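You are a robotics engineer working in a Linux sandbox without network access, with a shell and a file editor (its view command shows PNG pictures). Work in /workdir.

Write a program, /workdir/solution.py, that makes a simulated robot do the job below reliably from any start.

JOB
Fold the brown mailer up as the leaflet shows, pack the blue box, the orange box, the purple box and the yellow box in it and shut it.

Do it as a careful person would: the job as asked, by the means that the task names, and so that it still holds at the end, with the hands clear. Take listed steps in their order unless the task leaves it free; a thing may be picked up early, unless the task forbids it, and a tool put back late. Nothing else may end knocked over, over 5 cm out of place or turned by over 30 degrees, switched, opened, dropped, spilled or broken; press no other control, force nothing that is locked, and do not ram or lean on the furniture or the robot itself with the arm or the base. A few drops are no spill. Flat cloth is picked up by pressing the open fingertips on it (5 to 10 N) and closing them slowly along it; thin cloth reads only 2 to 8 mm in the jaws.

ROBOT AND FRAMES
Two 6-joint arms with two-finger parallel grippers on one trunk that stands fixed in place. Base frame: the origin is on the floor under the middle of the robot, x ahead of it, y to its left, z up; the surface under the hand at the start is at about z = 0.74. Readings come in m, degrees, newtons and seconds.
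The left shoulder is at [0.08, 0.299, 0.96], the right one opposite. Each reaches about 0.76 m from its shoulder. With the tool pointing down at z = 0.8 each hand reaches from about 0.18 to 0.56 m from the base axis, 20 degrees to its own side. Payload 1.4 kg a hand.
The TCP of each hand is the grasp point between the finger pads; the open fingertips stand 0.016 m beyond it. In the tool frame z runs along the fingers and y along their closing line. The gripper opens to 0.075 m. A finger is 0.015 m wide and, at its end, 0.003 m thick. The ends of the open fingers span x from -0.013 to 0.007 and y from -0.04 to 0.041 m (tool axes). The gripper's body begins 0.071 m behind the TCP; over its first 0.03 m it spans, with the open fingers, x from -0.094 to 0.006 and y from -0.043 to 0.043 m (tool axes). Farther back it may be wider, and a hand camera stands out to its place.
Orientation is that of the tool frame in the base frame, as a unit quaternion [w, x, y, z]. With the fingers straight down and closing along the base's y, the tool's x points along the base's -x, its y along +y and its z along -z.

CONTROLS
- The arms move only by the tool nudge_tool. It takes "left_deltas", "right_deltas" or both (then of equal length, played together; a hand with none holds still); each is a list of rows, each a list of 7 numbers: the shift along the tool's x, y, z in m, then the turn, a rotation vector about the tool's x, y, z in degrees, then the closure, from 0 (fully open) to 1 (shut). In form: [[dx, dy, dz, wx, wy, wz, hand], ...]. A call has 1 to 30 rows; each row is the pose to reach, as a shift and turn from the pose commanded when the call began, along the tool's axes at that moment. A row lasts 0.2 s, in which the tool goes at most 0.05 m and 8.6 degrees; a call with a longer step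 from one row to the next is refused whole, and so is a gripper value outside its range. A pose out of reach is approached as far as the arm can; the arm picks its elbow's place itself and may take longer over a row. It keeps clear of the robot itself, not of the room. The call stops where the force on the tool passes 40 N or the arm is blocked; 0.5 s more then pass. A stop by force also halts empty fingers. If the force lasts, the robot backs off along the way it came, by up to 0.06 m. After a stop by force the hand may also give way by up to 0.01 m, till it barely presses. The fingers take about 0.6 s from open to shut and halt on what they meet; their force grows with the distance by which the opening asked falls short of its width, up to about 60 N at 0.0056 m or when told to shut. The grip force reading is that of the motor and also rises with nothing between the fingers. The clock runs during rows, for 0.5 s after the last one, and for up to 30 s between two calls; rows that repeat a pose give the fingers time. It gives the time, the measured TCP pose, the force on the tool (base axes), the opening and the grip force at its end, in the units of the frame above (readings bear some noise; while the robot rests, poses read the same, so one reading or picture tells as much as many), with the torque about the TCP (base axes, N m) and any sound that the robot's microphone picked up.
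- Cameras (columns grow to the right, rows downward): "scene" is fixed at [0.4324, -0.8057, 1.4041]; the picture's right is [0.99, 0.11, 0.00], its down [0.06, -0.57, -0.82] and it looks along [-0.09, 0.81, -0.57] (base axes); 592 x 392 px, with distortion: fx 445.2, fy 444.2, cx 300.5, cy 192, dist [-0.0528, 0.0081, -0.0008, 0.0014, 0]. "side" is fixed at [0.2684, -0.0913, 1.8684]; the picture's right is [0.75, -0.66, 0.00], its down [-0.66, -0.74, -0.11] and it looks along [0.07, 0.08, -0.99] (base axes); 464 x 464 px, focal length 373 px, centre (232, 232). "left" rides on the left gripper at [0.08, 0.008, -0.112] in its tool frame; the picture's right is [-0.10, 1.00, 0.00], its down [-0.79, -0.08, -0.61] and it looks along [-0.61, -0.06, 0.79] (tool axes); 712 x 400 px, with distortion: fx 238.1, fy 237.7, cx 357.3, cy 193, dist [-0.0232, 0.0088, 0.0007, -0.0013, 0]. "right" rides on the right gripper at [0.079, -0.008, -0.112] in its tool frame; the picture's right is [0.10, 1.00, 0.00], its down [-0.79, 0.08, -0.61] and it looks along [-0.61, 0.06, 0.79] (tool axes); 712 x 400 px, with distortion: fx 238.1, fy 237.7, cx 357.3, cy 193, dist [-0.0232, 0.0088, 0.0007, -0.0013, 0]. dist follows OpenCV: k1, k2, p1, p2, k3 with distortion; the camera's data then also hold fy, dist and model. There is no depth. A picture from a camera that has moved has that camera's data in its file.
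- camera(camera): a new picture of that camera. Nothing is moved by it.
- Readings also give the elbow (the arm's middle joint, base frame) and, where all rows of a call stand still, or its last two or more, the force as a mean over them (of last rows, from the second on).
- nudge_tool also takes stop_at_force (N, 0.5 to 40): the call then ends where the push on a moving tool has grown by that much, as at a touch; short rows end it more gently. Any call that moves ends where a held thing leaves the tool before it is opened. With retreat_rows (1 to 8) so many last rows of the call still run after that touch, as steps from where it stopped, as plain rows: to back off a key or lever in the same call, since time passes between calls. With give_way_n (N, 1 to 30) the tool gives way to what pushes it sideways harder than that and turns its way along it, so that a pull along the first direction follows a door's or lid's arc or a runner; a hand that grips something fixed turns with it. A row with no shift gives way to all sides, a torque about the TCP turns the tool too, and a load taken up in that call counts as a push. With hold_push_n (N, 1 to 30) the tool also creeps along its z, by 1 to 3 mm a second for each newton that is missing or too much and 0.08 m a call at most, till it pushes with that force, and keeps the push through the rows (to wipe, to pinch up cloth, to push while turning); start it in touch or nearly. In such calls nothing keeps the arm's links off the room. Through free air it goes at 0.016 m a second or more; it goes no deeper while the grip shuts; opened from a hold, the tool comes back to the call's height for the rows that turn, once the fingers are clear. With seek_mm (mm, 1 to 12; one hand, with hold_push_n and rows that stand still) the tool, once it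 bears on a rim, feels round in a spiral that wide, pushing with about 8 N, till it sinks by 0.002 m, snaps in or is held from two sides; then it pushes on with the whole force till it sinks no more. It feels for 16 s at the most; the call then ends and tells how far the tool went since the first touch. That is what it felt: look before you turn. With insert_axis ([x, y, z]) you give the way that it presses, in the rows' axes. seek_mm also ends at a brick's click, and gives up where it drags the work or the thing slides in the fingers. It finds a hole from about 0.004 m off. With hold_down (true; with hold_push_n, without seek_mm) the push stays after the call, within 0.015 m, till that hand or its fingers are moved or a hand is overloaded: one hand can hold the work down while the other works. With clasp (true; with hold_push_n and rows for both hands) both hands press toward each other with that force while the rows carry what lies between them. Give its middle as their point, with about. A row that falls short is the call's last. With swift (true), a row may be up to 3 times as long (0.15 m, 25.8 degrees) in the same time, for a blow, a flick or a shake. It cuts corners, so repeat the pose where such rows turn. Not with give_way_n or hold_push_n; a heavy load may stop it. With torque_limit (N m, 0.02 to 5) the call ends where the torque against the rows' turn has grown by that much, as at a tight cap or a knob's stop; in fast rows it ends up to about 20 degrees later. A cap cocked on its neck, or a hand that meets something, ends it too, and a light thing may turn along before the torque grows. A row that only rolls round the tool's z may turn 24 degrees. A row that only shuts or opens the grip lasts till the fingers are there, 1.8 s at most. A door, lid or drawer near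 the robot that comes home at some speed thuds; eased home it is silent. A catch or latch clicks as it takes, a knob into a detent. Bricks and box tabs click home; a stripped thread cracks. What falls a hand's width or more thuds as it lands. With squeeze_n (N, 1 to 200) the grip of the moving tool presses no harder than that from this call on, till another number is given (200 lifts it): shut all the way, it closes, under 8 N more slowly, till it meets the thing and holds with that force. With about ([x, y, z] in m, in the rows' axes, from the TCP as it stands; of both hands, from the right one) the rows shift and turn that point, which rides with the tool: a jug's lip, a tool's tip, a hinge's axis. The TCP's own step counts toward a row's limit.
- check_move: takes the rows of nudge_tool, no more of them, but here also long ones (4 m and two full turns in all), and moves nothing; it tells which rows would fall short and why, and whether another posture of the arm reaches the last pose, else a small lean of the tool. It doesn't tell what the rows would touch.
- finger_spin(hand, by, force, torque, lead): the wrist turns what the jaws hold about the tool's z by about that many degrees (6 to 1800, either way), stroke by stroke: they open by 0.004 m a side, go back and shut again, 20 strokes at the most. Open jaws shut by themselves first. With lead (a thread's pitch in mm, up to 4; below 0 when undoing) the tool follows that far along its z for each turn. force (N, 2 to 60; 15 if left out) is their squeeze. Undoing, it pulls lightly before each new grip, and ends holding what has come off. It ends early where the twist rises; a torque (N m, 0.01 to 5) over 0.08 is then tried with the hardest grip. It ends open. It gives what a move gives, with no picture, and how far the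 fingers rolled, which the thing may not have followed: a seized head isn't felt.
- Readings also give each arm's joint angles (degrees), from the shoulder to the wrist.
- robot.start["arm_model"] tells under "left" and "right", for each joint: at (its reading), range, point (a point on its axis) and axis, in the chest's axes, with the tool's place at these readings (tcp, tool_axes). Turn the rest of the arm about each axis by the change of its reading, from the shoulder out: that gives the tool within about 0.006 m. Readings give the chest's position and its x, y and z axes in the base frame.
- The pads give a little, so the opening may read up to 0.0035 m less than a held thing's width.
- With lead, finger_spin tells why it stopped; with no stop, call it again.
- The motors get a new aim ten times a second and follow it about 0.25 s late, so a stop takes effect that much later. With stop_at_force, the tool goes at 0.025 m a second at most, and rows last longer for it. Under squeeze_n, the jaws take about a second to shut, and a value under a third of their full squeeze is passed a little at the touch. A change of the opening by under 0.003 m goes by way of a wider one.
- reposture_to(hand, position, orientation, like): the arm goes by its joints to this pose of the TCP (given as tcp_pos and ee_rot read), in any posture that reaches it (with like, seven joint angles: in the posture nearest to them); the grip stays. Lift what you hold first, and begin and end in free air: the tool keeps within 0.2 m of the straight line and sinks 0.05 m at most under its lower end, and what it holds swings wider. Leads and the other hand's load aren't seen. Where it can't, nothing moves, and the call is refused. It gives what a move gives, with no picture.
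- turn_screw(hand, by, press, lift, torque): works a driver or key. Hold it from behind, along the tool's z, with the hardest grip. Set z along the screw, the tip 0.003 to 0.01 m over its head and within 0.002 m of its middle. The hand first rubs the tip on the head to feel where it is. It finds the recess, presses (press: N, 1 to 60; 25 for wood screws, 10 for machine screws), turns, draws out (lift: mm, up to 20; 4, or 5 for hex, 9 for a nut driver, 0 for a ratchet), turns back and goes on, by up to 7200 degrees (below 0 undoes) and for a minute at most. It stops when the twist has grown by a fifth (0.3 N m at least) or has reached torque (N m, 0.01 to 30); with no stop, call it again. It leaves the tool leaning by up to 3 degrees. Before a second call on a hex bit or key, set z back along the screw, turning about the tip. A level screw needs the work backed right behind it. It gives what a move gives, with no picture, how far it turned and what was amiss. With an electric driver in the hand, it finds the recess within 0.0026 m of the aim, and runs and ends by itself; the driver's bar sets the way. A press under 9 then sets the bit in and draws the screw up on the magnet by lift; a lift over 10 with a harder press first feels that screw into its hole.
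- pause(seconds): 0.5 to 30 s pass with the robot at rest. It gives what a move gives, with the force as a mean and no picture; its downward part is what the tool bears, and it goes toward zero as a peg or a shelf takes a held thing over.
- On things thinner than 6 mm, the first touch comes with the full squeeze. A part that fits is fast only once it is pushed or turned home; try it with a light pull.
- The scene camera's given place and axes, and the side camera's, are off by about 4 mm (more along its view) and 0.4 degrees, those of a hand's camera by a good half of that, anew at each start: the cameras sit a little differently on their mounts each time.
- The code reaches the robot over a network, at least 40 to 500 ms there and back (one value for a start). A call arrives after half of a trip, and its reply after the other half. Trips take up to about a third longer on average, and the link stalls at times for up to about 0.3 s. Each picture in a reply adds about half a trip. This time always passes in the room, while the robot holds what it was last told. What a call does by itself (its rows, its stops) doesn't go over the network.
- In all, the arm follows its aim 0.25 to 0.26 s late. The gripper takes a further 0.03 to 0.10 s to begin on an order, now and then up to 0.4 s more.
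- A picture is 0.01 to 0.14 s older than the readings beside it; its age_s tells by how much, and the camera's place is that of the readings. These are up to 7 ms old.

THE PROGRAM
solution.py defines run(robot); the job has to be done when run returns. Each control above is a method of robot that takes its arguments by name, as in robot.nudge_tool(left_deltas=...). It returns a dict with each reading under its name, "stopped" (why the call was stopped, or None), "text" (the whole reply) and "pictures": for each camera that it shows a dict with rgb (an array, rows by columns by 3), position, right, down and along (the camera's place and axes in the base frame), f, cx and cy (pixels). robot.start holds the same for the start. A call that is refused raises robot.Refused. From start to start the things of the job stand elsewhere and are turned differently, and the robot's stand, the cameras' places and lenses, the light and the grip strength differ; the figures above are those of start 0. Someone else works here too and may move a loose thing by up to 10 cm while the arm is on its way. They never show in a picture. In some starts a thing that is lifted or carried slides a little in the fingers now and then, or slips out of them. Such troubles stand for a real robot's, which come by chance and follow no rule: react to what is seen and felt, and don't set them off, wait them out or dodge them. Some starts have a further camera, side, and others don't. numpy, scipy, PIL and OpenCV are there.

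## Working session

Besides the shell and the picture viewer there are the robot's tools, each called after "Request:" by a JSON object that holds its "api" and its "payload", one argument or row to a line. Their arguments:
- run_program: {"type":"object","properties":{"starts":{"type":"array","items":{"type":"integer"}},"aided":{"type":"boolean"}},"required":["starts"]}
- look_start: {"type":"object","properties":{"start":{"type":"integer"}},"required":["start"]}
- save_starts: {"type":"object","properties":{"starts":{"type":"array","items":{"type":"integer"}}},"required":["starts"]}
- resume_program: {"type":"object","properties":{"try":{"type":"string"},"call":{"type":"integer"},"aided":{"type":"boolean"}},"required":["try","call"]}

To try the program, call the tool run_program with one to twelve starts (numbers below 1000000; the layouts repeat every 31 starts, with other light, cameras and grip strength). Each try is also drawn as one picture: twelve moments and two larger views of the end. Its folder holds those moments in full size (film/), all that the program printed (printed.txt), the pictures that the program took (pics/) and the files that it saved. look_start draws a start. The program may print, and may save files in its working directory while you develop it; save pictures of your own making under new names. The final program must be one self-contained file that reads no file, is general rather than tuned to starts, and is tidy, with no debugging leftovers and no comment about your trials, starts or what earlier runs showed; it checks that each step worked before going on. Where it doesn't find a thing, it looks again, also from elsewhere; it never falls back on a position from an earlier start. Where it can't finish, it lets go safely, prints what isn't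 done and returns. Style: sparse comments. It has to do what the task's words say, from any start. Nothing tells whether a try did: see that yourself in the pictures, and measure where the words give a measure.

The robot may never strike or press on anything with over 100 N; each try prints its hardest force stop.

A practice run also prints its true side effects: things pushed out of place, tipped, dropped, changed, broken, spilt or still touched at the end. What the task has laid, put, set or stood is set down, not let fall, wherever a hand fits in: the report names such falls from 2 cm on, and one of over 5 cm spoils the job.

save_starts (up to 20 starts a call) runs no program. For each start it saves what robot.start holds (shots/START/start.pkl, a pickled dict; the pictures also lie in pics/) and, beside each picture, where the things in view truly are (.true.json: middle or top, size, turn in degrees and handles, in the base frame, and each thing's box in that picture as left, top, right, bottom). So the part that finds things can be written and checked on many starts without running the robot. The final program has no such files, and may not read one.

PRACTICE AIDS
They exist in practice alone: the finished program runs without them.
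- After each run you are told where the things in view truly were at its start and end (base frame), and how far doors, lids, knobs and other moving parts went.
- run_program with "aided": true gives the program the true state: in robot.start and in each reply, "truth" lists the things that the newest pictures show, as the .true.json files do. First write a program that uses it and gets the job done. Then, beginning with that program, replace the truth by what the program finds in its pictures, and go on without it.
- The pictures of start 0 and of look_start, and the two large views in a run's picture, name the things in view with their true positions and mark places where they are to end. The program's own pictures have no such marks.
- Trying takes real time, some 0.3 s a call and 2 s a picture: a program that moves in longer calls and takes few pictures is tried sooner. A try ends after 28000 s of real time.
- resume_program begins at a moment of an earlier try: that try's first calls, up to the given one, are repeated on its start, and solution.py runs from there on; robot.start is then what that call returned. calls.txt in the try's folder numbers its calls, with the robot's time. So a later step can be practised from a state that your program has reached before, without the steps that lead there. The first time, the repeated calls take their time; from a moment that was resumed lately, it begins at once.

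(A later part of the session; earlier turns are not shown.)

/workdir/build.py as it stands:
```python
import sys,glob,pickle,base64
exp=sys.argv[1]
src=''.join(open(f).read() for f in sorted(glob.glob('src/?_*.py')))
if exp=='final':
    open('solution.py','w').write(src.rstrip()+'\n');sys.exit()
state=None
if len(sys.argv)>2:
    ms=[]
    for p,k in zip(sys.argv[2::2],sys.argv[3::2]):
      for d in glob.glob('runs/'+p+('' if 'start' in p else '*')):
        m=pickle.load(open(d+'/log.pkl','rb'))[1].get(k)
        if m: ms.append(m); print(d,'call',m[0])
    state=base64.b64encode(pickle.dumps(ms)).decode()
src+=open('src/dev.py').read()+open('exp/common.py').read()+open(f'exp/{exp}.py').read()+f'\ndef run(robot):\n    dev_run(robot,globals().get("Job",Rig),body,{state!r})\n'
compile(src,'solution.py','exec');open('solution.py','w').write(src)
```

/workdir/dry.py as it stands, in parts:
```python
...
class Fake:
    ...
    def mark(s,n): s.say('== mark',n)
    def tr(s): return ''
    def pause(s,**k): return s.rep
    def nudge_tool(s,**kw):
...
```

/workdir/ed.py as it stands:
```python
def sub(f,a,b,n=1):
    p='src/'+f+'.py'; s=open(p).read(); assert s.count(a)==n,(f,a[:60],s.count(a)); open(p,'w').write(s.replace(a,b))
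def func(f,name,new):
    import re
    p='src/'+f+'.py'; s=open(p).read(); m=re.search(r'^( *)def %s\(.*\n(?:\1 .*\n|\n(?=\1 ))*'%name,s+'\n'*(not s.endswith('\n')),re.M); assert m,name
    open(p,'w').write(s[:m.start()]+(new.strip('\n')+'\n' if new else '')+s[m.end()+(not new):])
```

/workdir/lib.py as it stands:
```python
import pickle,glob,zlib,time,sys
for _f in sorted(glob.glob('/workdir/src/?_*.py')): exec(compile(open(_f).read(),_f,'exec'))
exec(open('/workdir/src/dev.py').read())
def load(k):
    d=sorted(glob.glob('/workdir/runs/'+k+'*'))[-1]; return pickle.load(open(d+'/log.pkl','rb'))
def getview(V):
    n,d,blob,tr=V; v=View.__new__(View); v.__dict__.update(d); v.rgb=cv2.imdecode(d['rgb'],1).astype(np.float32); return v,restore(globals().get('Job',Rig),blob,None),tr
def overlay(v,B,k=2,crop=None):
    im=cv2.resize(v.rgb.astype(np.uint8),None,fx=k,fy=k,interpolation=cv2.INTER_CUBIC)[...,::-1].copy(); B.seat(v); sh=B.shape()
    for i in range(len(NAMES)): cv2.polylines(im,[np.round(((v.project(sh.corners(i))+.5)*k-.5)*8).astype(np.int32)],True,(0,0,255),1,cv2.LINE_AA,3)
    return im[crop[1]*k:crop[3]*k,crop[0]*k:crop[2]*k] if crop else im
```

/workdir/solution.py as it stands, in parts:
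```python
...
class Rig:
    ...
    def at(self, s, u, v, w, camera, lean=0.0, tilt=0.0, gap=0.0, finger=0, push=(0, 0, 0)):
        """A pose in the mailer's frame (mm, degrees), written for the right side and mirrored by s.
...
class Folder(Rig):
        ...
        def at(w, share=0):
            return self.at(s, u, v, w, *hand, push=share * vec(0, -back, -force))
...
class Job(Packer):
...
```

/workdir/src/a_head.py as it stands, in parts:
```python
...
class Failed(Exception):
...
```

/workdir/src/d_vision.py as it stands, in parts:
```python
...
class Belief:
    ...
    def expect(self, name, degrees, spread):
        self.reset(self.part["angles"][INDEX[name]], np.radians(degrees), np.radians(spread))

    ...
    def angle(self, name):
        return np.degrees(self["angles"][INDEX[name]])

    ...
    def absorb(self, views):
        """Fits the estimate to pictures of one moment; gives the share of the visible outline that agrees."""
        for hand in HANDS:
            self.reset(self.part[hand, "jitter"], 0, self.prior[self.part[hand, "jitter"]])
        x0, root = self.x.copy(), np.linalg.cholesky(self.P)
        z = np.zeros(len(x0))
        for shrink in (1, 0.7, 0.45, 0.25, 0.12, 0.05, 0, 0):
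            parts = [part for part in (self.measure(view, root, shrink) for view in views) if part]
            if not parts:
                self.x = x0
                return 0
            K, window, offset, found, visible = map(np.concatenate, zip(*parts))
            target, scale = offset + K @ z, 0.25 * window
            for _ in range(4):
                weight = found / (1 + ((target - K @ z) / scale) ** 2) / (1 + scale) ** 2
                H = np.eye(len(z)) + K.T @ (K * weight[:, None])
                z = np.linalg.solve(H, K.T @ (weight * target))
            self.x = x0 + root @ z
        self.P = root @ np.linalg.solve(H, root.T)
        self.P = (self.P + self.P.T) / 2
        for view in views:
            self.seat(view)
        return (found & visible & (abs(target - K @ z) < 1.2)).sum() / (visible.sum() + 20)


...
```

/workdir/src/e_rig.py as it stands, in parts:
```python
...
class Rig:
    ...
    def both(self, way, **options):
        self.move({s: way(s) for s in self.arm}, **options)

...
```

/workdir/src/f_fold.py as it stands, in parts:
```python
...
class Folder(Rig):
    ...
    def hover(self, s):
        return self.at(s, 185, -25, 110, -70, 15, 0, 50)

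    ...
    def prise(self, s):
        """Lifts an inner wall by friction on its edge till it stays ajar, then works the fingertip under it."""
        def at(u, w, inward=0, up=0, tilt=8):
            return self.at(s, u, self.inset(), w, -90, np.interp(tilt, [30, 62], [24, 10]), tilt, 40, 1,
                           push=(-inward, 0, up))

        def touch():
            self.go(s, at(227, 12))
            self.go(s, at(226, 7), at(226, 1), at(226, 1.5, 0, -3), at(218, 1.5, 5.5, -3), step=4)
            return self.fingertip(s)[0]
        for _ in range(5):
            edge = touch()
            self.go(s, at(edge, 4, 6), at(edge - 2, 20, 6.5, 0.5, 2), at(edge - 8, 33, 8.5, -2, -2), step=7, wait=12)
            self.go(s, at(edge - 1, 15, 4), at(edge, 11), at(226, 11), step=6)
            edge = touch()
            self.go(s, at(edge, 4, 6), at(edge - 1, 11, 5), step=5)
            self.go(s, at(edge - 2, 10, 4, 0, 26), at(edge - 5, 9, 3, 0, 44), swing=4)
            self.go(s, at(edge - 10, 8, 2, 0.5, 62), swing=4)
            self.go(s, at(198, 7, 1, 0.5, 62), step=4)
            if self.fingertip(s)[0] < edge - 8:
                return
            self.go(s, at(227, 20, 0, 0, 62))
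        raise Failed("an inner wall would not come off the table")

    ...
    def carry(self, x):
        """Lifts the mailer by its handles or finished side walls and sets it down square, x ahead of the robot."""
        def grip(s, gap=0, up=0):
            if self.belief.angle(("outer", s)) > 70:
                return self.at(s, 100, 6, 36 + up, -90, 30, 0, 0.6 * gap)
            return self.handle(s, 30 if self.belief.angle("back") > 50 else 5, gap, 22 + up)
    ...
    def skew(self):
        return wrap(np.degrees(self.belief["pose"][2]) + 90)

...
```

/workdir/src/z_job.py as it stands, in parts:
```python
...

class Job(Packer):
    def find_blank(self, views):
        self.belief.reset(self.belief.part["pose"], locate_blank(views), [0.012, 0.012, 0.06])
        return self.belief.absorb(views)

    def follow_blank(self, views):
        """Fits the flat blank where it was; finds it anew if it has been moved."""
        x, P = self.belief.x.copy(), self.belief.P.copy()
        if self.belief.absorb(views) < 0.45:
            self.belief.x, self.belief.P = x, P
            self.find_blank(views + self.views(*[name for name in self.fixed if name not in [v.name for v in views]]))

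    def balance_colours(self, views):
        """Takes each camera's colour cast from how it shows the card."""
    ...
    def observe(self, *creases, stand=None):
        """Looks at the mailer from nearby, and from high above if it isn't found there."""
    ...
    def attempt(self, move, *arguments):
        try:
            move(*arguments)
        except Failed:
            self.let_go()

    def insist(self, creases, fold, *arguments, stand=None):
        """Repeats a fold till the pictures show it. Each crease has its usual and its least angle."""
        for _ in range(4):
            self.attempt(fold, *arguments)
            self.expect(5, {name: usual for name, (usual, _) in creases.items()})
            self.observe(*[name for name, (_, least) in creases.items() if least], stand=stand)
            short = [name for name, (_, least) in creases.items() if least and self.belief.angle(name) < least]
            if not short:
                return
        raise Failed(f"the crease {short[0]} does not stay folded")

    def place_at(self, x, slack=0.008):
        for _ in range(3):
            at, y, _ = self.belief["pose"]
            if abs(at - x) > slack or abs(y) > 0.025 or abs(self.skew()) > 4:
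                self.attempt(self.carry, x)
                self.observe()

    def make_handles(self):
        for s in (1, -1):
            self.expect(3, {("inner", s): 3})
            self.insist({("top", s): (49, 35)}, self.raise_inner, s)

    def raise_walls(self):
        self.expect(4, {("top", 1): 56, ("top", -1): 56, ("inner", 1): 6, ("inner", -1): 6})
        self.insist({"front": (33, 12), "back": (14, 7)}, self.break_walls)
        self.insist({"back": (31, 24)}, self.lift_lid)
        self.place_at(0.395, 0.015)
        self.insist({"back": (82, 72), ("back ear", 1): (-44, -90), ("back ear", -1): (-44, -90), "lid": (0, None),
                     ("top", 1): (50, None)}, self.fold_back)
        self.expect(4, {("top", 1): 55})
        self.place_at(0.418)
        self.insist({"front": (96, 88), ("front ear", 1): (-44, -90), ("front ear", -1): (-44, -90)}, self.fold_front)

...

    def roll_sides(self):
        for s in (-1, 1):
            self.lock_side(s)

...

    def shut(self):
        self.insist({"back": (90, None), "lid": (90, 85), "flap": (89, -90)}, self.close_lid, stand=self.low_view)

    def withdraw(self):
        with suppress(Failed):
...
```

```bash
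cd /workdir && python3 - <<'E'
from ed import *
sub('z_job','''class Job(Packer):
''','''class Job(Packer):
    def __init__(self, robot):
        super().__init__(robot)
        self.leaflet = self.station = None

''')
func('z_job','place_at','''    def keep_station(self):
        """Carries the mailer to where the next fold needs it. A station is a distance ahead and its tolerance."""
        for _ in range(3 if self.station else 0):
            x, y, _ = self.belief["pose"]
            if abs(x - self.station[0]) > self.station[1] or abs(y) > 0.025 or abs(self.skew()) > 4.5:
                self.attempt(self.carry, self.station[0])
                self.observe()
''')
sub('z_job','''        for _ in range(4):
            self.attempt(fold, *arguments)''','''        for _ in range(4):
            self.keep_station()
            self.attempt(fold, *arguments)''')
sub('z_job','''        raise Failed(f"the crease {short[0]} does not stay folded")''','''        raise Failed("a crease does not stay folded")''')
sub('z_job','''            short = [name for name, (_, least) in creases.items() if least and self.belief.angle(name) < least]
            if not short:
''','''            if all(self.belief.angle(name) > least for name, (_, least) in creases.items() if least):
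''')
sub('z_job','''        self.expect(4, {("top", 1): 56,''','''        self.station = self.belief["pose"][0], 0.02
        self.expect(4, {("top", 1): 56,''')
sub('z_job','self.place_at(0.395, 0.015)','self.station = 0.395, 0.015')
sub('z_job','self.place_at(0.418)','self.station = 0.418, 0.008')
sub('z_job','''        for s in (1, -1):
            self.place_at(0.402)
''','''        self.station = 0.402, 0.008
        for s in (1, -1):
''')
sub('z_job','''    def roll_sides(self):
''','''    def roll_sides(self):
        self.station = 0.402, 0.016
''')
sub('z_job','''            for _ in range(5):
                self.attempt(self.stow, name)''','''            for _ in range(5):
                self.keep_station()
                self.attempt(self.stow, name)''')
sub('z_job','''    def shut(self):
''','''    def shut(self):
        self.keep_station()
        self.station = None
''')
E
sed -i 's/^    def pause(s,\*\*k): return s.rep/    def pause(s,**k): return dict(s.rep,text="")/' dry.py
cat > exp/d2.py <<'E'
def body(r):
    r.expect(1,{'front':90,'back':90,**{(n,s):90 for n in('outer','top','inner','front ear','back ear','wing') for s in(-1,1)}})
    r.both(lambda s:[r.hover(s)]); D.mark('a'); r.carry(.402); r.both(lambda s:[r.hover(s)])
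E
python3 dry.py d1 .39 0 -90 | cut -c1-150 | grep -v '^[0-9]* *$' | head -50; echo; python3 dry.py d2 .44 .03 -80 | cut -c1-150
```

```text
18 raise_inner:80 LEAD0.83
19 raise_inner:81 arms 37 [ 89. -17.  52.][122. -13.  70.]
20 raise_inner:84 arms 45 [ 89. -17.  52.][132. -11.  64.]
31 prise:60 arms 45 [-114.   23.  138.][-72.  37. 131.]
42 raise_inner:80 LEAD0.83
43 raise_inner:81 arms 37 [-122.  -13.   70.][-89. -17.  52.]
44 raise_inner:84 arms 45 [-132.  -11.   64.][-89. -17.  52.]
== mark make_handles
63 lift_lid:150 Lh:lw 3
64 lift_lid:151 Lh:lw 8
73 fold_back:158 Lh:lw 11
76 fold_back:161 LEAD0.84
87 carry:132 Lh:lw 1 Rh:rw 1
88 carry:133 Lh:lw 1 Rh:rw 1
93 fold_front:184 Ra:T 2
94 fold_front:184 Ra:T 2
95 fold_front:184 LEAD0.83 Ra:T 2
101 fold_front:192 arms 44 [-21. -49. 222.][ 17. -45. 201.] Ra:T 2
== mark raise_walls
113 brace:118 Lh:L 11
114 brace:118 Lh:L 10
115 brace:118 Lh:L 10
116 brace:119 LEAD0.85 chest 34
118 fold_ear:212 Rh:rw 10 Rh:ri 6
119 fold_ear:214 Rh:ri 7
127 brace:118 Rh:L 5 Ra:T 6
128 brace:118 Rh:L 4 Ra:T 5
129 brace:118 Rh:L 4 Ra:T 5
130 brace:119 LEAD0.85 chest 34
132 fold_ear:212 Lh:lw 10 Lh:li 5
133 fold_ear:214 Lh:li 7
143 pin_base:114 LEAD0.93
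151 obs:3 Rh:T 7
== mark fold_ears
154 pin_base:114 Rh:T 8 Rh:rw 10 Rh:L 9 Ra:T 8
155 pin_base:114 Rh:rw 11 Rh:L 11 Ra:T 4
156 pin_base:114 Rh:rw 11 Rh:L 11 Ra:T 5
159 raise_outer:231 arms 48 [-40. -13. 167.][  7. -11. 158.]
171 close_side:201 Rh:rw 11 Rh:L 10 Ra:T 5 Rh:T 8
== mark roll_sides
207 fold_wing:292 chest 35
210 twist_wing:275 arms 46 [-54. -22. 189.][-12. -28. 172.]
213 crimp_wing:283 Lh:lw 11
214 crimp_wing:285 Lh:lw 10
215 crimp_wing:286 Lh:lw 11
230 crimp_wing:283 Rh:rw 11
231 crimp_wing:285 Rh:rw 10
232 crimp_wing:286 Rh:rw 11
243 fold_flap:318 Lh:lw 1 Lh:T 1 Lh:L 1
244 fold_flap:320 Lh:lw 2 Lh:L 1 Lh:T 0

== mark a
3 carry:128 Lh:lw 3 Rh:rw 3
4 carry:132 Lh:lw 2 Rh:rw 2
5 carry:133 Lh:lw 7
6 carry:135 Lh:lw 3 Rh:rw 3
7 calls
```

```bash
cd /workdir && python3 - <<'E'
from ed import *
sub('f_fold','self.at(s, 100, 6, 36 + up','self.at(s, 100, -14, 36 + up')
E
python3 dry.py d2 .44 .03 -80 | cut -c1-150; python3 dry.py d1 .39 0 -90 | cut -c1-150 | tail -12; python3 build.py final && python3 -c "import solution" && python3 -m pyflakes solution.py
```

```text
== mark a
3 carry:128 Lh:lw 7 Rh:rw 7
4 carry:132 Lh:lw 10 Rh:rw 11
6 carry:135 Lh:lw 7 Rh:rw 7
7 calls
313 lower_in:209 Ra:T 11
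314 release:98 Ra:T 12
315 lower_in:211 Ra:T 8
== mark pack
324 lower_lid:341 Lh:T 7
333 tuck_flap:358 Lh:T 4
334 press_lid:362 Lh:T 1
335 seat_lid:368 Lh:T 8
336 seat_lid:369 Lh:T 1
337 seat_lid:371 Lh:T 1
== mark shut
341 calls
python3.13: No module named pyflakes
```

Request:
{"api": "run_program", "payload": {
  "starts": [66,60,62,63,64,65,67,68,69,70]
}}

```text
start 66: the program ran to its end; ended at 1304 s after 637 calls; force stops 0; side effects: none; picture: runs/100_start66/film.png
truly, at the start (base frame, m): brown mailer middle [0.295, -0.005, 0.741], turned -83.0 degrees; blue box middle [0.448, 0.279, 0.757], turned -79.0 degrees; brown mailer inside top [0.299, -0.004, 0.743], turned -83.0 degrees; orange box middle [0.321, 0.304, 0.754], turned 77.0 degrees; purple box middle [0.204, -0.248, 0.754], turned 33.0 degrees; yellow box middle [0.406, -0.206, 0.751], turned 57.0 degrees; brown mailer right outer wall middle [0.312, -0.135, 0.741], turned to -0.0 degrees (shut 90.0, open 0.0); brown mailer right wall top middle [0.316, -0.165, 0.741], turned to 0.0 degrees (shut 90.0, open 0.0); brown mailer right inner wall middle [0.32, -0.196, 0.741], turned to 0.0 degrees (shut 90.0, open 0.0); brown mailer right back ear middle [0.393, -0.118, 0.741], turned to 0.0 degrees (shut 90.0, open 0.0); brown mailer right front ear middle [0.229, -0.139, 0.741], turned to -0.0 degrees (shut 90.0, open 0.0); brown mailer left outer wall middle [0.278, 0.125, 0.741], turned to -0.0 degrees (shut 90.0, open 0.0); brown mailer left wall top middle [0.274, 0.156, 0.741], turned to 0.0 degrees (shut 90.0, open 0.0); brown mailer left back ear middle [0.361, 0.129, 0.741], turned to 0.0 degrees (shut 90.0, open 0.0); brown mailer left inner wall middle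 [0.27, 0.186, 0.741], turned to 0.0 degrees (shut 90.0, open 0.0); brown mailer back wall middle [0.378, 0.006, 0.741], turned to -0.0 degrees (shut 90.0, open 0.0)
truly, at the end (base frame, m): brown mailer middle [0.411, 0.001, 0.741], turned -90.0 degrees; blue box middle [0.391, 0.03, 0.76], turned -90.0 degrees; brown mailer inside top [0.415, 0.001, 0.743], turned -90.0 degrees; orange box middle [0.436, 0.037, 0.757], turned 91.0 degrees; purple box middle [0.438, -0.038, 0.757], turned 90.0 degrees; brown mailer right wall top middle [0.412, -0.1, 0.796], turned to 92.7 degrees (shut 90.0, open 0.0); brown mailer left wall top middle [0.411, 0.101, 0.796], turned to 93.0 degrees (shut 90.0, open 0.0); brown mailer right outer wall middle [0.412, -0.103, 0.769], turned to 89.5 degrees (shut 90.0, open 0.0); brown mailer left outer wall middle [0.411, 0.104, 0.769], turned to 89.5 degrees (shut 90.0, open 0.0); brown mailer right lid wing middle [0.412, -0.092, 0.774], turned to 88.8 degrees (shut 90.0, open 0.0); brown mailer left lid wing middle [0.411, 0.093, 0.774], turned to 88.9 degrees (shut 90.0, open 0.0); brown mailer right inner wall middle [0.412, -0.096, 0.769], turned to 86.6 degrees (shut 90.0, open 0.0); brown mailer left inner wall middle [0.411, 0.097, 0.769], turned to 86.2 degrees (shut 90.0, open 0.0); brown mailer lid middle [0.412, 0.001, 0.794], turned to 91.0 degrees (shut 90.0, open 0.0); brown mailer front wall middle [0.354, 0.0, 0.769], turned to 89.0 degrees (shut 90.0, open 0.0); brown mailer tuck flap middle [0.357, 0.0, 0.768], turned to 88.6 degrees (shut 90.0, open 0.0)
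truly, parts that move: brown mailer right outer wall turns from 90 (shut) to 0 (open) degrees: -0 at the start, -3 to 90.5 on the way, 89.5 at the end; brown mailer right wall top turns from 90 (shut) to 0 (open) degrees: 0 at the start, 0 to 100.5 on the way, 92.7 at the end; brown mailer right inner wall turns from 90 (shut) to 0 (open) degrees: 0 at the start, -5.8 to 108.5 on the way, 86.6 at the end; brown mailer right back ear turns from 90 (shut) to 0 (open) degrees: 0 at the start, -78.8 to 151.4 on the way, 89.5 at the end; brown mailer right front ear turns from 90 (shut) to 0 (open) degrees: -0 at the start, -78.9 to 150 on the way, 89.5 at the end; brown mailer left outer wall turns from 90 (shut) to 0 (open) degrees: -0 at the start, -0.2 to 90.5 on the way, 89.5 at the end; brown mailer left wall top turns from 90 (shut) to 0 (open) degrees: 0 at the start, 0 to 98.5 on the way, 93 at the end; brown mailer left back ear turns from 90 (shut) to 0 (open) degrees: 0 at the start, -78.8 to 147.8 on the way, 89.5 at the end

start 60: the program ran to its end; ended at 1303 s after 623 calls; force stops 0; side effects: none; picture: runs/100_start60/film.png
truly, at the start (base frame, m): brown mailer middle [0.444, 0.013, 0.741], turned -62.0 degrees; blue box middle [0.429, 0.294, 0.757], turned 45.0 degrees; brown mailer inside top [0.447, 0.015, 0.743], turned -62.0 degrees; orange box middle [0.57, 0.333, 0.754], turned 86.0 degrees; purple box middle [0.457, -0.353, 0.754], turned 55.0 degrees; yellow box middle [0.531, -0.267, 0.751], turned -31.0 degrees; brown mailer left front ear middle [0.313, 0.085, 0.741], turned to -0.0 degrees (shut 90.0, open 0.0); brown mailer left wall top middle [0.369, 0.157, 0.741], turned to 0.0 degrees (shut 90.0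, open 0.0); brown mailer left outer wall middle [0.383, 0.129, 0.741], turned to -0.0 degrees (shut 90.0, open 0.0); brown mailer left inner wall middle [0.355, 0.184, 0.741], turned to 0.0 degrees (shut 90.0, open 0.0); brown mailer front wall middle [0.369, -0.026, 0.741], turned to 0.0 degrees (shut 90.0, open 0.0); brown mailer right front ear middle [0.428, -0.136, 0.741], turned to -0.0 degrees (shut 90.0, open 0.0); brown mailer left back ear middle [0.459, 0.162, 0.741], turned to 0.0 degrees (shut 90.0, open 0.0); brown mailer right outer wall middle [0.504, -0.103, 0.741], turned to -0.0 degrees (shut 90.0, open 0.0); brown mailer right wall top middle [0.519, -0.13, 0.741], turned to 0.0 degrees (shut 90.0, open 0.0); brown mailer back wall middle [0.518, 0.052, 0.741], turned to -0.0 degrees (shut 90.0, open 0.0)
truly, at the end (base frame, m): brown mailer middle [0.403, -0.002, 0.741], turned -90.0 degrees; blue box middle [0.388, 0.031, 0.76], turned 90.0 degrees; brown mailer inside top [0.407, -0.002, 0.743], turned -90.0 degrees; orange box middle [0.436, 0.038, 0.757], turned 92.0 degrees; purple box middle [0.428, -0.042, 0.757], turned 89.0 degrees; brown mailer left wall top middle [0.403, 0.098, 0.796], turned to 92.4 degrees (shut 90.0, open 0.0); brown mailer right wall top middle [0.403, -0.102, 0.796], turned to 92.2 degrees (shut 90.0, open 0.0); brown mailer left outer wall middle [0.403, 0.101, 0.769], turned to 89.5 degrees (shut 90.0, open 0.0); brown mailer left lid wing middle [0.403, 0.09, 0.774], turned to 89.0 degrees (shut 90.0, open 0.0); brown mailer right outer wall middle [0.403, -0.106, 0.769], turned to 89.5 degrees (shut 90.0, open 0.0); brown mailer left inner wall middle [0.403, 0.094, 0.769], turned to 86.8 degrees (shut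 90.0, open 0.0); brown mailer right lid wing middle [0.403, -0.094, 0.774], turned to 88.9 degrees (shut 90.0, open 0.0); brown mailer right inner wall middle [0.403, -0.098, 0.769], turned to 87.0 degrees (shut 90.0, open 0.0); brown mailer lid middle [0.403, -0.002, 0.794], turned to 91.0 degrees (shut 90.0, open 0.0); brown mailer front wall middle [0.346, -0.002, 0.769], turned to 89.0 degrees (shut 90.0, open 0.0); brown mailer tuck flap middle [0.349, -0.002, 0.768], turned to 88.6 degrees (shut 90.0, open 0.0)
truly, parts that move: brown mailer left front ear turns from 90 (shut) to 0 (open) degrees: -0 at the start, -78.9 to 151.8 on the way, 89.5 at the end; brown mailer left wall top turns from 90 (shut) to 0 (open) degrees: 0 at the start, 0 to 103 on the way, 92.4 at the end; brown mailer left outer wall turns from 90 (shut) to 0 (open) degrees: -0 at the start, -0 to 90.4 on the way, 89.5 at the end; brown mailer left inner wall turns from 90 (shut) to 0 (open) degrees: 0 at the start, -4.1 to 110.8 on the way, 86.8 at the end; brown mailer front wall turns from 90 (shut) to 0 (open) degrees: 0 at the start, 0 to 161.5 on the way, 89 at the end; brown mailer right front ear turns from 90 (shut) to 0 (open) degrees: -0 at the start, -78.9 to 151.4 on the way, 89.5 at the end; brown mailer left back ear turns from 90 (shut) to 0 (open) degrees: 0 at the start, -78.7 to 146.7 on the way, 89.5 at the end; brown mailer right outer wall turns from 90 (shut) to 0 (open) degrees: -0 at the start, -1.6 to 90.4 on the way, 89.5 at the end

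start 62: the program ran to its end; ended at 1391 s after 631 calls; force stops 0; side effects: none; picture: runs/100_start62/film.png
truly, at the start (base frame, m): brown mailer middle [0.367, 0.074, 0.741], turned -57.0 degrees; blue box middle [0.437, 0.413, 0.757], turned -144.0 degrees; brown mailer inside top [0.37, 0.076, 0.743], turned -57.0 degrees; orange box middle [0.533, 0.366, 0.754], turned -100.0 degrees; purple box middle [0.547, -0.188, 0.754], turned 52.0 degrees; yellow box middle [0.363, -0.308, 0.751], turned 104.0 degrees; brown mailer left back ear middle [0.369, 0.224, 0.741], turned to 0.0 degrees (shut 90.0, open 0.0); brown mailer left lid wing middle [0.447, 0.259, 0.741], turned to 0.0 degrees (shut 90.0, open 0.0); brown mailer front wall middle [0.296, 0.029, 0.741], turned to 0.0 degrees (shut 90.0, open 0.0); brown mailer right front ear middle [0.365, -0.076, 0.741], turned to -0.0 degrees (shut 90.0, open 0.0); brown mailer left wall top middle [0.279, 0.21, 0.741], turned to 0.0 degrees (shut 90.0, open 0.0); brown mailer left inner wall middle [0.263, 0.235, 0.741], turned to 0.0 degrees (shut 90.0, open 0.0); brown mailer left outer wall middle [0.296, 0.184, 0.741], turned to -0.0 degrees (shut 90.0, open 0.0); brown mailer right outer wall middle [0.438, -0.036, 0.741], turned to -0.0 degrees (shut 90.0, open 0.0); brown mailer back wall middle [0.438, 0.12, 0.741], turned to -0.0 degrees (shut 90.0, open 0.0); brown mailer lid middle [0.507, 0.164, 0.741], turned to -0.0 degrees (shut 90.0, open 0.0)
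truly, at the end (base frame, m): brown mailer middle [0.41, 0.0, 0.741], turned -90.0 degrees; blue box middle [0.393, 0.033, 0.76], turned 89.0 degrees; brown mailer inside top [0.414, 0.0, 0.743], turned -90.0 degrees; orange box middle [0.441, 0.037, 0.757], turned -91.0 degrees; purple box middle [0.434, -0.04, 0.757], turned 90.0 degrees; brown mailer left wall top middle [0.41, 0.1, 0.796], turned to 93.0 degrees (shut 90.0, open 0.0); brown mailer right wall top middle [0.409, -0.1, 0.796], turned to 92.7 degrees (shut 90.0, open 0.0); brown mailer left outer wall middle [0.41, 0.104, 0.769], turned to 89.5 degrees (shut 90.0, open 0.0); brown mailer right outer wall middle [0.409, -0.103, 0.769], turned to 89.5 degrees (shut 90.0, open 0.0); brown mailer left lid wing middle [0.41, 0.092, 0.774], turned to 88.9 degrees (shut 90.0, open 0.0); brown mailer left inner wall middle [0.41, 0.096, 0.769], turned to 86.3 degrees (shut 90.0, open 0.0); brown mailer right lid wing middle [0.409, -0.092, 0.774], turned to 88.9 degrees (shut 90.0, open 0.0); brown mailer right inner wall middle [0.409, -0.096, 0.769], turned to 86.5 degrees (shut 90.0, open 0.0); brown mailer lid middle [0.41, 0.0, 0.794], turned to 91.0 degrees (shut 90.0, open 0.0); brown mailer front wall middle [0.353, 0.0, 0.769], turned to 89.0 degrees (shut 90.0, open 0.0); brown mailer tuck flap middle [0.356, 0.0, 0.768], turned to 88.6 degrees (shut 90.0, open 0.0)
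truly, parts that move: brown mailer left back ear turns from 90 (shut) to 0 (open) degrees: 0 at the start, -78.8 to 154 on the way, 89.5 at the end; brown mailer left lid wing turns from 90 (shut) to 0 (open) degrees: 0 at the start, 0 to 162.9 on the way, 88.9 at the end; brown mailer front wall turns from 90 (shut) to 0 (open) degrees: 0 at the start, 0 to 161.6 on the way, 89 at the end; brown mailer right front ear turns from 90 (shut) to 0 (open) degrees: -0 at the start, -78.9 to 152 on the way, 89.5 at the end; brown mailer left wall top turns from 90 (shut) to 0 (open) degrees: 0 at the start, 0 to 99.4 on the way, 93 at the end; brown mailer left inner wall turns from 90 (shut) to 0 (open) degrees: 0 at the start, -3.9 to 100.5 on the way, 86.3 at the end; brown mailer left outer wall turns from 90 (shut) to 0 (open) degrees: -0 at the start, -0.1 to 90.4 on the way, 89.5 at the end; brown mailer right outer wall turns from 90 (shut) to 0 (open) degrees: -0 at the start, -2.6 to 90.6 on the way, 89.5 at the end

start 63: the program ran to its end; ended at 1383 s after 659 calls; force stops 0; side effects: none; picture: runs/100_start63/film.png
truly, at the start (base frame, m): brown mailer middle [0.363, -0.055, 0.741], turned -78.0 degrees; blue box middle [0.485, 0.222, 0.757], turned 90.0 degrees; brown mailer inside top [0.367, -0.054, 0.743], turned -78.0 degrees; orange box middle [0.466, 0.354, 0.754], turned -106.0 degrees; purple box middle [0.545, -0.231, 0.754], turned -30.0 degrees; yellow box middle [0.418, -0.349, 0.751], turned 141.0 degrees; brown mailer right front ear middle [0.308, -0.194, 0.741], turned to -0.0 degrees (shut 90.0, open 0.0); brown mailer front wall middle [0.281, -0.072, 0.741], turned to 0.0 degrees (shut 90.0, open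 0.0); brown mailer right outer wall middle [0.39, -0.183, 0.741], turned to -0.0 degrees (shut 90.0, open 0.0); brown mailer right wall top middle [0.397, -0.213, 0.741], turned to 0.0 degrees (shut 90.0, open 0.0); brown mailer right inner wall middle [0.403, -0.243, 0.741], turned to 0.0 degrees (shut 90.0, open 0.0); brown mailer left inner wall middle [0.324, 0.133, 0.741], turned to 0.0 degrees (shut 90.0, open 0.0); brown mailer left wall top middle [0.33, 0.104, 0.741], turned to 0.0 degrees (shut 90.0, open 0.0); brown mailer right back ear middle [0.47, -0.16, 0.741], turned to 0.0 degrees (shut 90.0, open 0.0); brown mailer back wall middle [0.446, -0.037, 0.741], turned to -0.0 degrees (shut 90.0, open 0.0); brown mailer left outer wall middle [0.336, 0.074, 0.741], turned to -0.0 degrees (shut 90.0, open 0.0)
truly, at the end (base frame, m): brown mailer middle [0.401, -0.001, 0.741], turned -91.0 degrees; blue box middle [0.382, 0.029, 0.76], turned 89.0 degrees; brown mailer inside top [0.405, -0.001, 0.743], turned -91.0 degrees; orange box middle [0.426, 0.036, 0.757], turned -89.0 degrees; purple box middle [0.429, -0.041, 0.757], turned 87.0 degrees; brown mailer right wall top middle [0.4, -0.101, 0.796], turned to 93.0 degrees (shut 90.0, open 0.0); brown mailer left wall top middle [0.402, 0.099, 0.796], turned to 92.0 degrees (shut 90.0, open 0.0); brown mailer right outer wall middle [0.4, -0.105, 0.769], turned to 89.5 degrees (shut 90.0, open 0.0); brown mailer left outer wall middle [0.402, 0.102, 0.769], turned to 89.5 degrees (shut 90.0, open 0.0); brown mailer right lid wing middle [0.4, -0.093, 0.774], turned to 90.3 degrees (shut 90.0, open 0.0); brown mailer right inner wall middle [0.4, -0.098, 0.769], turned to 86.3 degrees (shut 90.0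, open 0.0); brown mailer left lid wing middle [0.402, 0.091, 0.774], turned to 88.9 degrees (shut 90.0, open 0.0); brown mailer left inner wall middle [0.402, 0.095, 0.769], turned to 87.3 degrees (shut 90.0, open 0.0); brown mailer lid middle [0.401, -0.001, 0.794], turned to 91.0 degrees (shut 90.0, open 0.0); brown mailer front wall middle [0.344, -0.001, 0.769], turned to 89.0 degrees (shut 90.0, open 0.0); brown mailer tuck flap middle [0.347, -0.001, 0.768], turned to 88.6 degrees (shut 90.0, open 0.0)
truly, parts that move: brown mailer right front ear turns from 90 (shut) to 0 (open) degrees: -0 at the start, -78.8 to 149.7 on the way, 89.5 at the end; brown mailer front wall turns from 90 (shut) to 0 (open) degrees: 0 at the start, 0 to 161.6 on the way, 89 at the end; brown mailer right outer wall turns from 90 (shut) to 0 (open) degrees: -0 at the start, -0.6 to 90.6 on the way, 89.5 at the end; brown mailer right wall top turns from 90 (shut) to 0 (open) degrees: 0 at the start, 0 to 100.1 on the way, 93 at the end; brown mailer right inner wall turns from 90 (shut) to 0 (open) degrees: 0 at the start, -5.4 to 110.8 on the way, 86.3 at the end; brown mailer left inner wall turns from 90 (shut) to 0 (open) degrees: 0 at the start, -2.4 to 108.4 on the way, 87.3 at the end; brown mailer left wall top turns from 90 (shut) to 0 (open) degrees: 0 at the start, 0 to 99.1 on the way, 92 at the end; brown mailer right back ear turns from 90 (shut) to 0 (open) degrees: 0 at the start, -78.8 to 150.3 on the way, 89.5 at the end

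start 64: the program ran to its end; ended at 1287 s after 631 calls; force stops 0; side effects: none; picture: runs/100_start64/film.png
truly, at the start (base frame, m): brown mailer middle [0.44, 0.054, 0.741], turned -103.0 degrees; blue box middle [0.383, 0.377, 0.757], turned -138.0 degrees; brown mailer inside top [0.444, 0.053, 0.743], turned -103.0 degrees; orange box middle [0.609, 0.283, 0.754], turned 18.0 degrees; purple box middle [0.306, -0.275, 0.754], turned 67.0 degrees; yellow box middle [0.458, -0.296, 0.751], turned -3.0 degrees; brown mailer front wall middle [0.359, 0.072, 0.741], turned to 0.0 degrees (shut 90.0, open 0.0); brown mailer left front ear middle [0.387, 0.193, 0.741], turned to -0.0 degrees (shut 90.0, open 0.0); brown mailer right front ear middle [0.333, -0.05, 0.741], turned to -0.0 degrees (shut 90.0, open 0.0); brown mailer right inner wall middle [0.399, -0.134, 0.741], turned to 0.0 degrees (shut 90.0, open 0.0); brown mailer right wall top middle [0.405, -0.104, 0.741], turned to 0.0 degrees (shut 90.0, open 0.0); brown mailer left outer wall middle [0.469, 0.182, 0.741], turned to -0.0 degrees (shut 90.0, open 0.0); brown mailer right outer wall middle [0.412, -0.074, 0.741], turned to -0.0 degrees (shut 90.0, open 0.0); brown mailer left wall top middle [0.476, 0.212, 0.741], turned to 0.0 degrees (shut 90.0, open 0.0); brown mailer left inner wall middle [0.482, 0.241, 0.741], turned to 0.0 degrees (shut 90.0, open 0.0); brown mailer right back ear middle [0.494, -0.086, 0.741], turned to 0.0 degrees (shut 90.0, open 0.0)
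truly, at the end (base frame, m): brown mailer middle [0.4, -0.002, 0.741], turned -91.0 degrees; blue box middle [0.36, 0.452, 0.757], turned -180.0 degrees; brown mailer inside top [0.404, -0.002, 0.743], turned -91.0 degrees; orange box middle [0.497, 0.443, 0.754], turned -3.0 degrees; purple box middle [0.487, -0.444, 0.754], turned -1.0 degrees; yellow box middle [0.367, -0.441, 0.751], turned 0.0 degrees; brown mailer right inner wall middle [0.398, -0.182, 0.768], turned to 1.0 degrees (shut 90.0, open 0.0); brown mailer right lid wing middle [0.453, -0.115, 0.853], turned to 0.8 degrees (shut 90.0, open 0.0); brown mailer left lid wing middle [0.457, 0.109, 0.853], turned to 0.6 degrees (shut 90.0, open 0.0); brown mailer left wall top middle [0.403, 0.135, 0.788], turned to 34.3 degrees (shut 90.0, open 0.0); brown mailer left inner wall middle [0.402, 0.11, 0.801], turned to 73.2 degrees (shut 90.0, open 0.0); brown mailer right wall top middle [0.398, -0.163, 0.745], turned to 49.7 degrees (shut 90.0, open 0.0); brown mailer left outer wall middle [0.402, 0.118, 0.763], turned to 52.1 degrees (shut 90.0, open 0.0); brown mailer right front ear middle [0.368, -0.104, 0.767], turned to 84.3 degrees (shut 90.0, open 0.0); brown mailer left front ear middle [0.371, 0.099, 0.767], turned to 89.1 degrees (shut 90.0, open 0.0); brown mailer right outer wall middle [0.398, -0.133, 0.742], turned to 0.6 degrees (shut 90.0, open 0.0)
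truly, parts that move: brown mailer front wall turns from 90 (shut) to 0 (open) degrees: 0 at the start, 0 to 161.7 on the way, 91.6 at the end; brown mailer left front ear turns from 90 (shut) to 0 (open) degrees: -0 at the start, -78.9 to 152.6 on the way, 89.1 at the end; brown mailer right front ear turns from 90 (shut) to 0 (open) degrees: -0 at the start, -78.9 to 145.2 on the way, 84.3 at the end; brown mailer right inner wall turns from 90 (shut) to 0 (open) degrees: 0 at the start, 0 to 12.6 on the way, 1 at the end; brown mailer right wall top turns from 90 (shut) to 0 (open) degrees: 0 at the start, 0 to 91.4 on the way, 49.7 at the end; brown mailer left outer wall turns from 90 (shut) to 0 (open) degrees: -0 at the start, -0 to 90.6 on the way, 52.1 at the end; brown mailer right outer wall turns from 90 (shut) to 0 (open) degrees: -0 at the start, -3.6 to 8.2 on the way, 0.6 at the end; brown mailer left wall top turns from 90 (shut) to 0 (open) degrees: 0 at the start, 0 to 60.6 on the way, 34.3 at the end
Stopped: a crease does not stay folded. Not done: rolling and locking the side walls; folding the lid's wings and flap; packing the boxes; shutting the lid.

start 65: the program ran to its end; ended at 1404 s after 640 calls; force stops 0; side effects: none; picture: runs/100_start65/film.png
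truly, at the start (base frame, m): brown mailer middle [0.37, -0.067, 0.741], turned -55.0 degrees; blue box middle [0.466, 0.239, 0.757], turned 107.0 degrees; brown mailer inside top [0.373, -0.065, 0.743], turned -55.0 degrees; orange box middle [0.303, 0.238, 0.754], turned 122.0 degrees; purple box middle [0.27, -0.422, 0.754], turned -116.0 degrees; yellow box middle [0.513, -0.409, 0.751], turned 100.0 degrees; brown mailer left outer wall middle [0.295, 0.041, 0.741], turned to -0.0 degrees (shut 90.0, open 0.0); brown mailer left wall top middle [0.278, 0.066, 0.741], turned to 0.0 degrees (shut 90.0, open 0.0); brown mailer left front ear middle [0.231, -0.011, 0.741], turned to -0.0 degrees (shut 90.0, open 0.0); brown mailer left inner wall middle [0.261, 0.091, 0.741], turned to 0.0 degrees (shut 90.0, open 0.0); brown mailer left back ear middle [0.367, 0.083, 0.741], turned to 0.0 degrees (shut 90.0, open 0.0); brown mailer front wall middle [0.301, -0.114, 0.741], turned to 0.0 degrees (shut 90.0, open 0.0); brown mailer right front ear middle [0.373, -0.216, 0.741], turned to -0.0 degrees (shut 90.0, open 0.0); brown mailer back wall middle [0.439, -0.019, 0.741], turned to -0.0 degrees (shut 90.0, open 0.0); brown mailer left lid wing middle [0.444, 0.121, 0.741], turned to 0.0 degrees (shut 90.0, open 0.0); brown mailer right outer wall middle [0.444, -0.175, 0.741], turned to -0.0 degrees (shut 90.0, open 0.0)
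truly, at the end (base frame, m): brown mailer middle [0.398, 0.002, 0.741], turned -91.0 degrees; blue box middle [0.38, 0.033, 0.76], turned 90.0 degrees; brown mailer inside top [0.402, 0.002, 0.743], turned -91.0 degrees; orange box middle [0.425, 0.04, 0.757], turned 90.0 degrees; purple box middle [0.424, -0.037, 0.757], turned -91.0 degrees; yellow box middle [0.377, -0.049, 0.754], turned 89.0 degrees; brown mailer right wall top middle [0.397, -0.098, 0.796], turned to 93.2 degrees (shut 90.0, open 0.0); brown mailer left wall top middle [0.399, 0.102, 0.796], turned to 92.5 degrees (shut 90.0, open 0.0); brown mailer right outer wall middle [0.397, -0.101, 0.769], turned to 89.5 degrees (shut 90.0, open 0.0); brown mailer left outer wall middle [0.399, 0.106, 0.769], turned to 89.5 degrees (shut 90.0, open 0.0); brown mailer right lid wing middle [0.397, -0.09, 0.774], turned to 89.6 degrees (shut 90.0, open 0.0); brown mailer right inner wall middle [0.397, -0.094, 0.769], turned to 86.0 degrees (shut 90.0, open 0.0); brown mailer left lid wing middle [0.399, 0.095, 0.774], turned to 88.9 degrees (shut 90.0, open 0.0); brown mailer left inner wall middle [0.399, 0.099, 0.769], turned to 86.8 degrees (shut 90.0, open 0.0); brown mailer lid middle [0.398, 0.002, 0.794], turned to 91.0 degrees (shut 90.0, open 0.0); brown mailer front wall middle [0.341, 0.003, 0.769], turned to 89.0 degrees (shut 90.0, open 0.0)
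truly, parts that move: brown mailer left outer wall turns from 90 (shut) to 0 (open) degrees: -0 at the start, -0.8 to 90.4 on the way, 89.5 at the end; brown mailer left wall top turns from 90 (shut) to 0 (open) degrees: 0 at the start, 0 to 99.5 on the way, 92.5 at the end; brown mailer left front ear turns from 90 (shut) to 0 (open) degrees: -0 at the start, -78.8 to 147.6 on the way, 89.5 at the end; brown mailer left inner wall turns from 90 (shut) to 0 (open) degrees: 0 at the start, -1.5 to 102.2 on the way, 86.8 at the end; brown mailer left back ear turns from 90 (shut) to 0 (open) degrees: 0 at the start, -78.8 to 147 on the way, 89.5 at the end; brown mailer front wall turns from 90 (shut) to 0 (open) degrees: 0 at the start, 0 to 161.6 on the way, 89 at the end; brown mailer right front ear turns from 90 (shut) to 0 (open) degrees: -0 at the start, -78.8 to 151.2 on the way, 89.5 at the end; brown mailer back wall turns from 90 (shut) to 0 (open) degrees: -0 at the start, -0 to 162.7 on the way, 91.4 at the end

start 67: the program ran to its end; ended at 1449 s after 629 calls; force stops 0; side effects: none; picture: runs/100_start67/film.png
truly, at the start (base frame, m): brown mailer middle [0.328, 0.032, 0.741], turned -102.0 degrees; blue box middle [0.43, 0.297, 0.757], turned -4.0 degrees; brown mailer inside top [0.332, 0.031, 0.743], turned -102.0 degrees; orange box middle [0.603, 0.184, 0.754], turned -43.0 degrees; purple box middle [0.421, -0.238, 0.754], turned 96.0 degrees; yellow box middle [0.333, -0.266, 0.751], turned -62.0 degrees; brown mailer right wall top middle [0.293, -0.126, 0.741], turned to 0.0 degrees (shut 90.0, open 0.0); brown mailer right inner wall middle [0.287, -0.156, 0.741], turned to 0.0 degrees (shut 90.0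, open 0.0); brown mailer right outer wall middle [0.3, -0.096, 0.741], turned to -0.0 degrees (shut 90.0, open 0.0); brown mailer right back ear middle [0.382, -0.108, 0.741], turned to 0.0 degrees (shut 90.0, open 0.0); brown mailer left front ear middle [0.274, 0.171, 0.741], turned to -0.0 degrees (shut 90.0, open 0.0); brown mailer right front ear middle [0.221, -0.072, 0.741], turned to -0.0 degrees (shut 90.0, open 0.0); brown mailer left outer wall middle [0.356, 0.16, 0.741], turned to -0.0 degrees (shut 90.0, open 0.0); brown mailer left wall top middle [0.363, 0.19, 0.741], turned to 0.0 degrees (shut 90.0, open 0.0); brown mailer left inner wall middle [0.37, 0.219, 0.741], turned to 0.0 degrees (shut 90.0, open 0.0); brown mailer front wall middle [0.246, 0.05, 0.741], turned to 0.0 degrees (shut 90.0, open 0.0)
truly, at the end (base frame, m): brown mailer middle [0.404, -0.002, 0.741], turned -91.0 degrees; blue box middle [0.384, 0.028, 0.76], turned -90.0 degrees; brown mailer inside top [0.408, -0.002, 0.743], turned -91.0 degrees; orange box middle [0.429, 0.038, 0.757], turned -91.0 degrees; purple box middle [0.426, -0.041, 0.757], turned 88.0 degrees; yellow box middle [0.381, -0.053, 0.754], turned -91.0 degrees; brown mailer right wall top middle [0.402, -0.102, 0.796], turned to 93.9 degrees (shut 90.0, open 0.0); brown mailer left wall top middle [0.405, 0.098, 0.796], turned to 92.9 degrees (shut 90.0, open 0.0); brown mailer right outer wall middle [0.402, -0.106, 0.769], turned to 89.5 degrees (shut 90.0, open 0.0); brown mailer right lid wing middle [0.402, -0.094, 0.774], turned to 89.6 degrees (shut 90.0, open 0.0); brown mailer right inner wall middle [0.402, -0.099, 0.769], turned to 85.4 degrees (shut 90.0, open 0.0); brown mailer left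 outer wall middle [0.405, 0.101, 0.769], turned to 89.5 degrees (shut 90.0, open 0.0); brown mailer left lid wing middle [0.405, 0.09, 0.774], turned to 89.8 degrees (shut 90.0, open 0.0); brown mailer left inner wall middle [0.405, 0.094, 0.769], turned to 86.4 degrees (shut 90.0, open 0.0); brown mailer lid middle [0.404, -0.002, 0.794], turned to 91.0 degrees (shut 90.0, open 0.0); brown mailer front wall middle [0.347, -0.001, 0.769], turned to 89.0 degrees (shut 90.0, open 0.0)
truly, parts that move: brown mailer right wall top turns from 90 (shut) to 0 (open) degrees: 0 at the start, 0 to 99.8 on the way, 93.9 at the end; brown mailer right inner wall turns from 90 (shut) to 0 (open) degrees: 0 at the start, -3.2 to 110.8 on the way, 85.4 at the end; brown mailer right outer wall turns from 90 (shut) to 0 (open) degrees: -0 at the start, -0.1 to 90.4 on the way, 89.5 at the end; brown mailer right back ear turns from 90 (shut) to 0 (open) degrees: 0 at the start, -78.8 to 146.1 on the way, 89.5 at the end; brown mailer left front ear turns from 90 (shut) to 0 (open) degrees: -0 at the start, -78.9 to 149.5 on the way, 89.5 at the end; brown mailer right front ear turns from 90 (shut) to 0 (open) degrees: -0 at the start, -78.9 to 151.4 on the way, 89.5 at the end; brown mailer left outer wall turns from 90 (shut) to 0 (open) degrees: -0 at the start, -0 to 90.4 on the way, 89.5 at the end; brown mailer left wall top turns from 90 (shut) to 0 (open) degrees: 0 at the start, 0 to 100 on the way, 92.9 at the end

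start 68: the program ran to its end; ended at 1333 s after 636 calls; force stops 0; side effects: none; picture: runs/100_start68/film.png
truly, at the start (base frame, m): brown mailer middle [0.38, 0.057, 0.741], turned -78.0 degrees; blue box middle [0.453, 0.329, 0.757], turned 51.0 degrees; brown mailer inside top [0.384, 0.058, 0.743], turned -78.0 degrees; orange box middle [0.591, 0.3, 0.754], turned 28.0 degrees; purple box middle [0.433, -0.343, 0.754], turned 9.0 degrees; yellow box middle [0.514, -0.324, 0.751], turned 166.0 degrees; brown mailer left front ear middle [0.274, 0.163, 0.741], turned to -0.0 degrees (shut 90.0, open 0.0); brown mailer left outer wall middle [0.353, 0.186, 0.741], turned to -0.0 degrees (shut 90.0, open 0.0); brown mailer front wall middle [0.298, 0.04, 0.741], turned to 0.0 degrees (shut 90.0, open 0.0); brown mailer left wall top middle [0.347, 0.216, 0.741], turned to 0.0 degrees (shut 90.0, open 0.0); brown mailer left inner wall middle [0.341, 0.246, 0.741], turned to 0.0 degrees (shut 90.0, open 0.0); brown mailer left back ear middle [0.436, 0.196, 0.741], turned to 0.0 degrees (shut 90.0, open 0.0); brown mailer back wall middle [0.463, 0.075, 0.741], turned to -0.0 degrees (shut 90.0, open 0.0); brown mailer right front ear middle [0.325, -0.082, 0.741], turned to -0.0 degrees (shut 90.0, open 0.0); brown mailer right outer wall middle [0.407, -0.071, 0.741], turned to -0.0 degrees (shut 90.0, open 0.0); brown mailer left lid wing middle [0.521, 0.201, 0.741], turned to 0.0 degrees (shut 90.0, open 0.0)
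truly, at the end (base frame, m): brown mailer middle [0.409, -0.003, 0.741], turned -90.0 degrees; blue box middle [0.393, 0.026, 0.76], turned 90.0 degrees; brown mailer inside top [0.413, -0.003, 0.743], turned -90.0 degrees; orange box middle [0.435, 0.034, 0.757], turned -89.0 degrees; purple box middle [0.437, -0.038, 0.757], turned 89.0 degrees; brown mailer right wall top middle [0.409, -0.103, 0.796], turned to 93.2 degrees (shut 90.0, open 0.0); brown mailer left wall top middle [0.409, 0.098, 0.796], turned to 92.3 degrees (shut 90.0, open 0.0); brown mailer right outer wall middle [0.409, -0.106, 0.769], turned to 89.5 degrees (shut 90.0, open 0.0); brown mailer left outer wall middle [0.409, 0.101, 0.769], turned to 89.5 degrees (shut 90.0, open 0.0); brown mailer right lid wing middle [0.409, -0.095, 0.774], turned to 89.5 degrees (shut 90.0, open 0.0); brown mailer right inner wall middle [0.409, -0.099, 0.769], turned to 86.0 degrees (shut 90.0, open 0.0); brown mailer left lid wing middle [0.409, 0.09, 0.774], turned to 88.9 degrees (shut 90.0, open 0.0); brown mailer left inner wall middle [0.409, 0.094, 0.769], turned to 87.0 degrees (shut 90.0, open 0.0); brown mailer lid middle [0.409, -0.003, 0.794], turned to 91.0 degrees (shut 90.0, open 0.0); brown mailer front wall middle [0.352, -0.003, 0.769], turned to 89.0 degrees (shut 90.0, open 0.0); brown mailer tuck flap middle [0.355, -0.003, 0.768], turned to 88.6 degrees (shut 90.0, open 0.0)
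truly, parts that move: brown mailer left front ear turns from 90 (shut) to 0 (open) degrees: -0 at the start, -78.8 to 149.8 on the way, 89.5 at the end; brown mailer left outer wall turns from 90 (shut) to 0 (open) degrees: -0 at the start, -0 to 90.5 on the way, 89.5 at the end; brown mailer front wall turns from 90 (shut) to 0 (open) degrees: 0 at the start, 0 to 161.5 on the way, 89 at the end; brown mailer left wall top turns from 90 (shut) to 0 (open) degrees: 0 at the start, 0 to 102 on the way, 92.3 at the end; brown mailer left inner wall turns from 90 (shut) to 0 (open) degrees: 0 at the start, -5.6 to 111.5 on the way, 87 at the end; brown mailer left back ear turns from 90 (shut) to 0 (open) degrees: 0 at the start, -78.8 to 152.2 on the way, 89.5 at the end; brown mailer back wall turns from 90 (shut) to 0 (open) degrees: -0 at the start, -0 to 162.6 on the way, 84.9 at the end; brown mailer right front ear turns from 90 (shut) to 0 (open) degrees: -0 at the start, -78.9 to 149.4 on the way, 89.5 at the end

start 69: the program ran to its end; ended at 1537 s after 633 calls; force stops 1, the hardest at 40 N; side effects: none; picture: runs/100_start69/film.png
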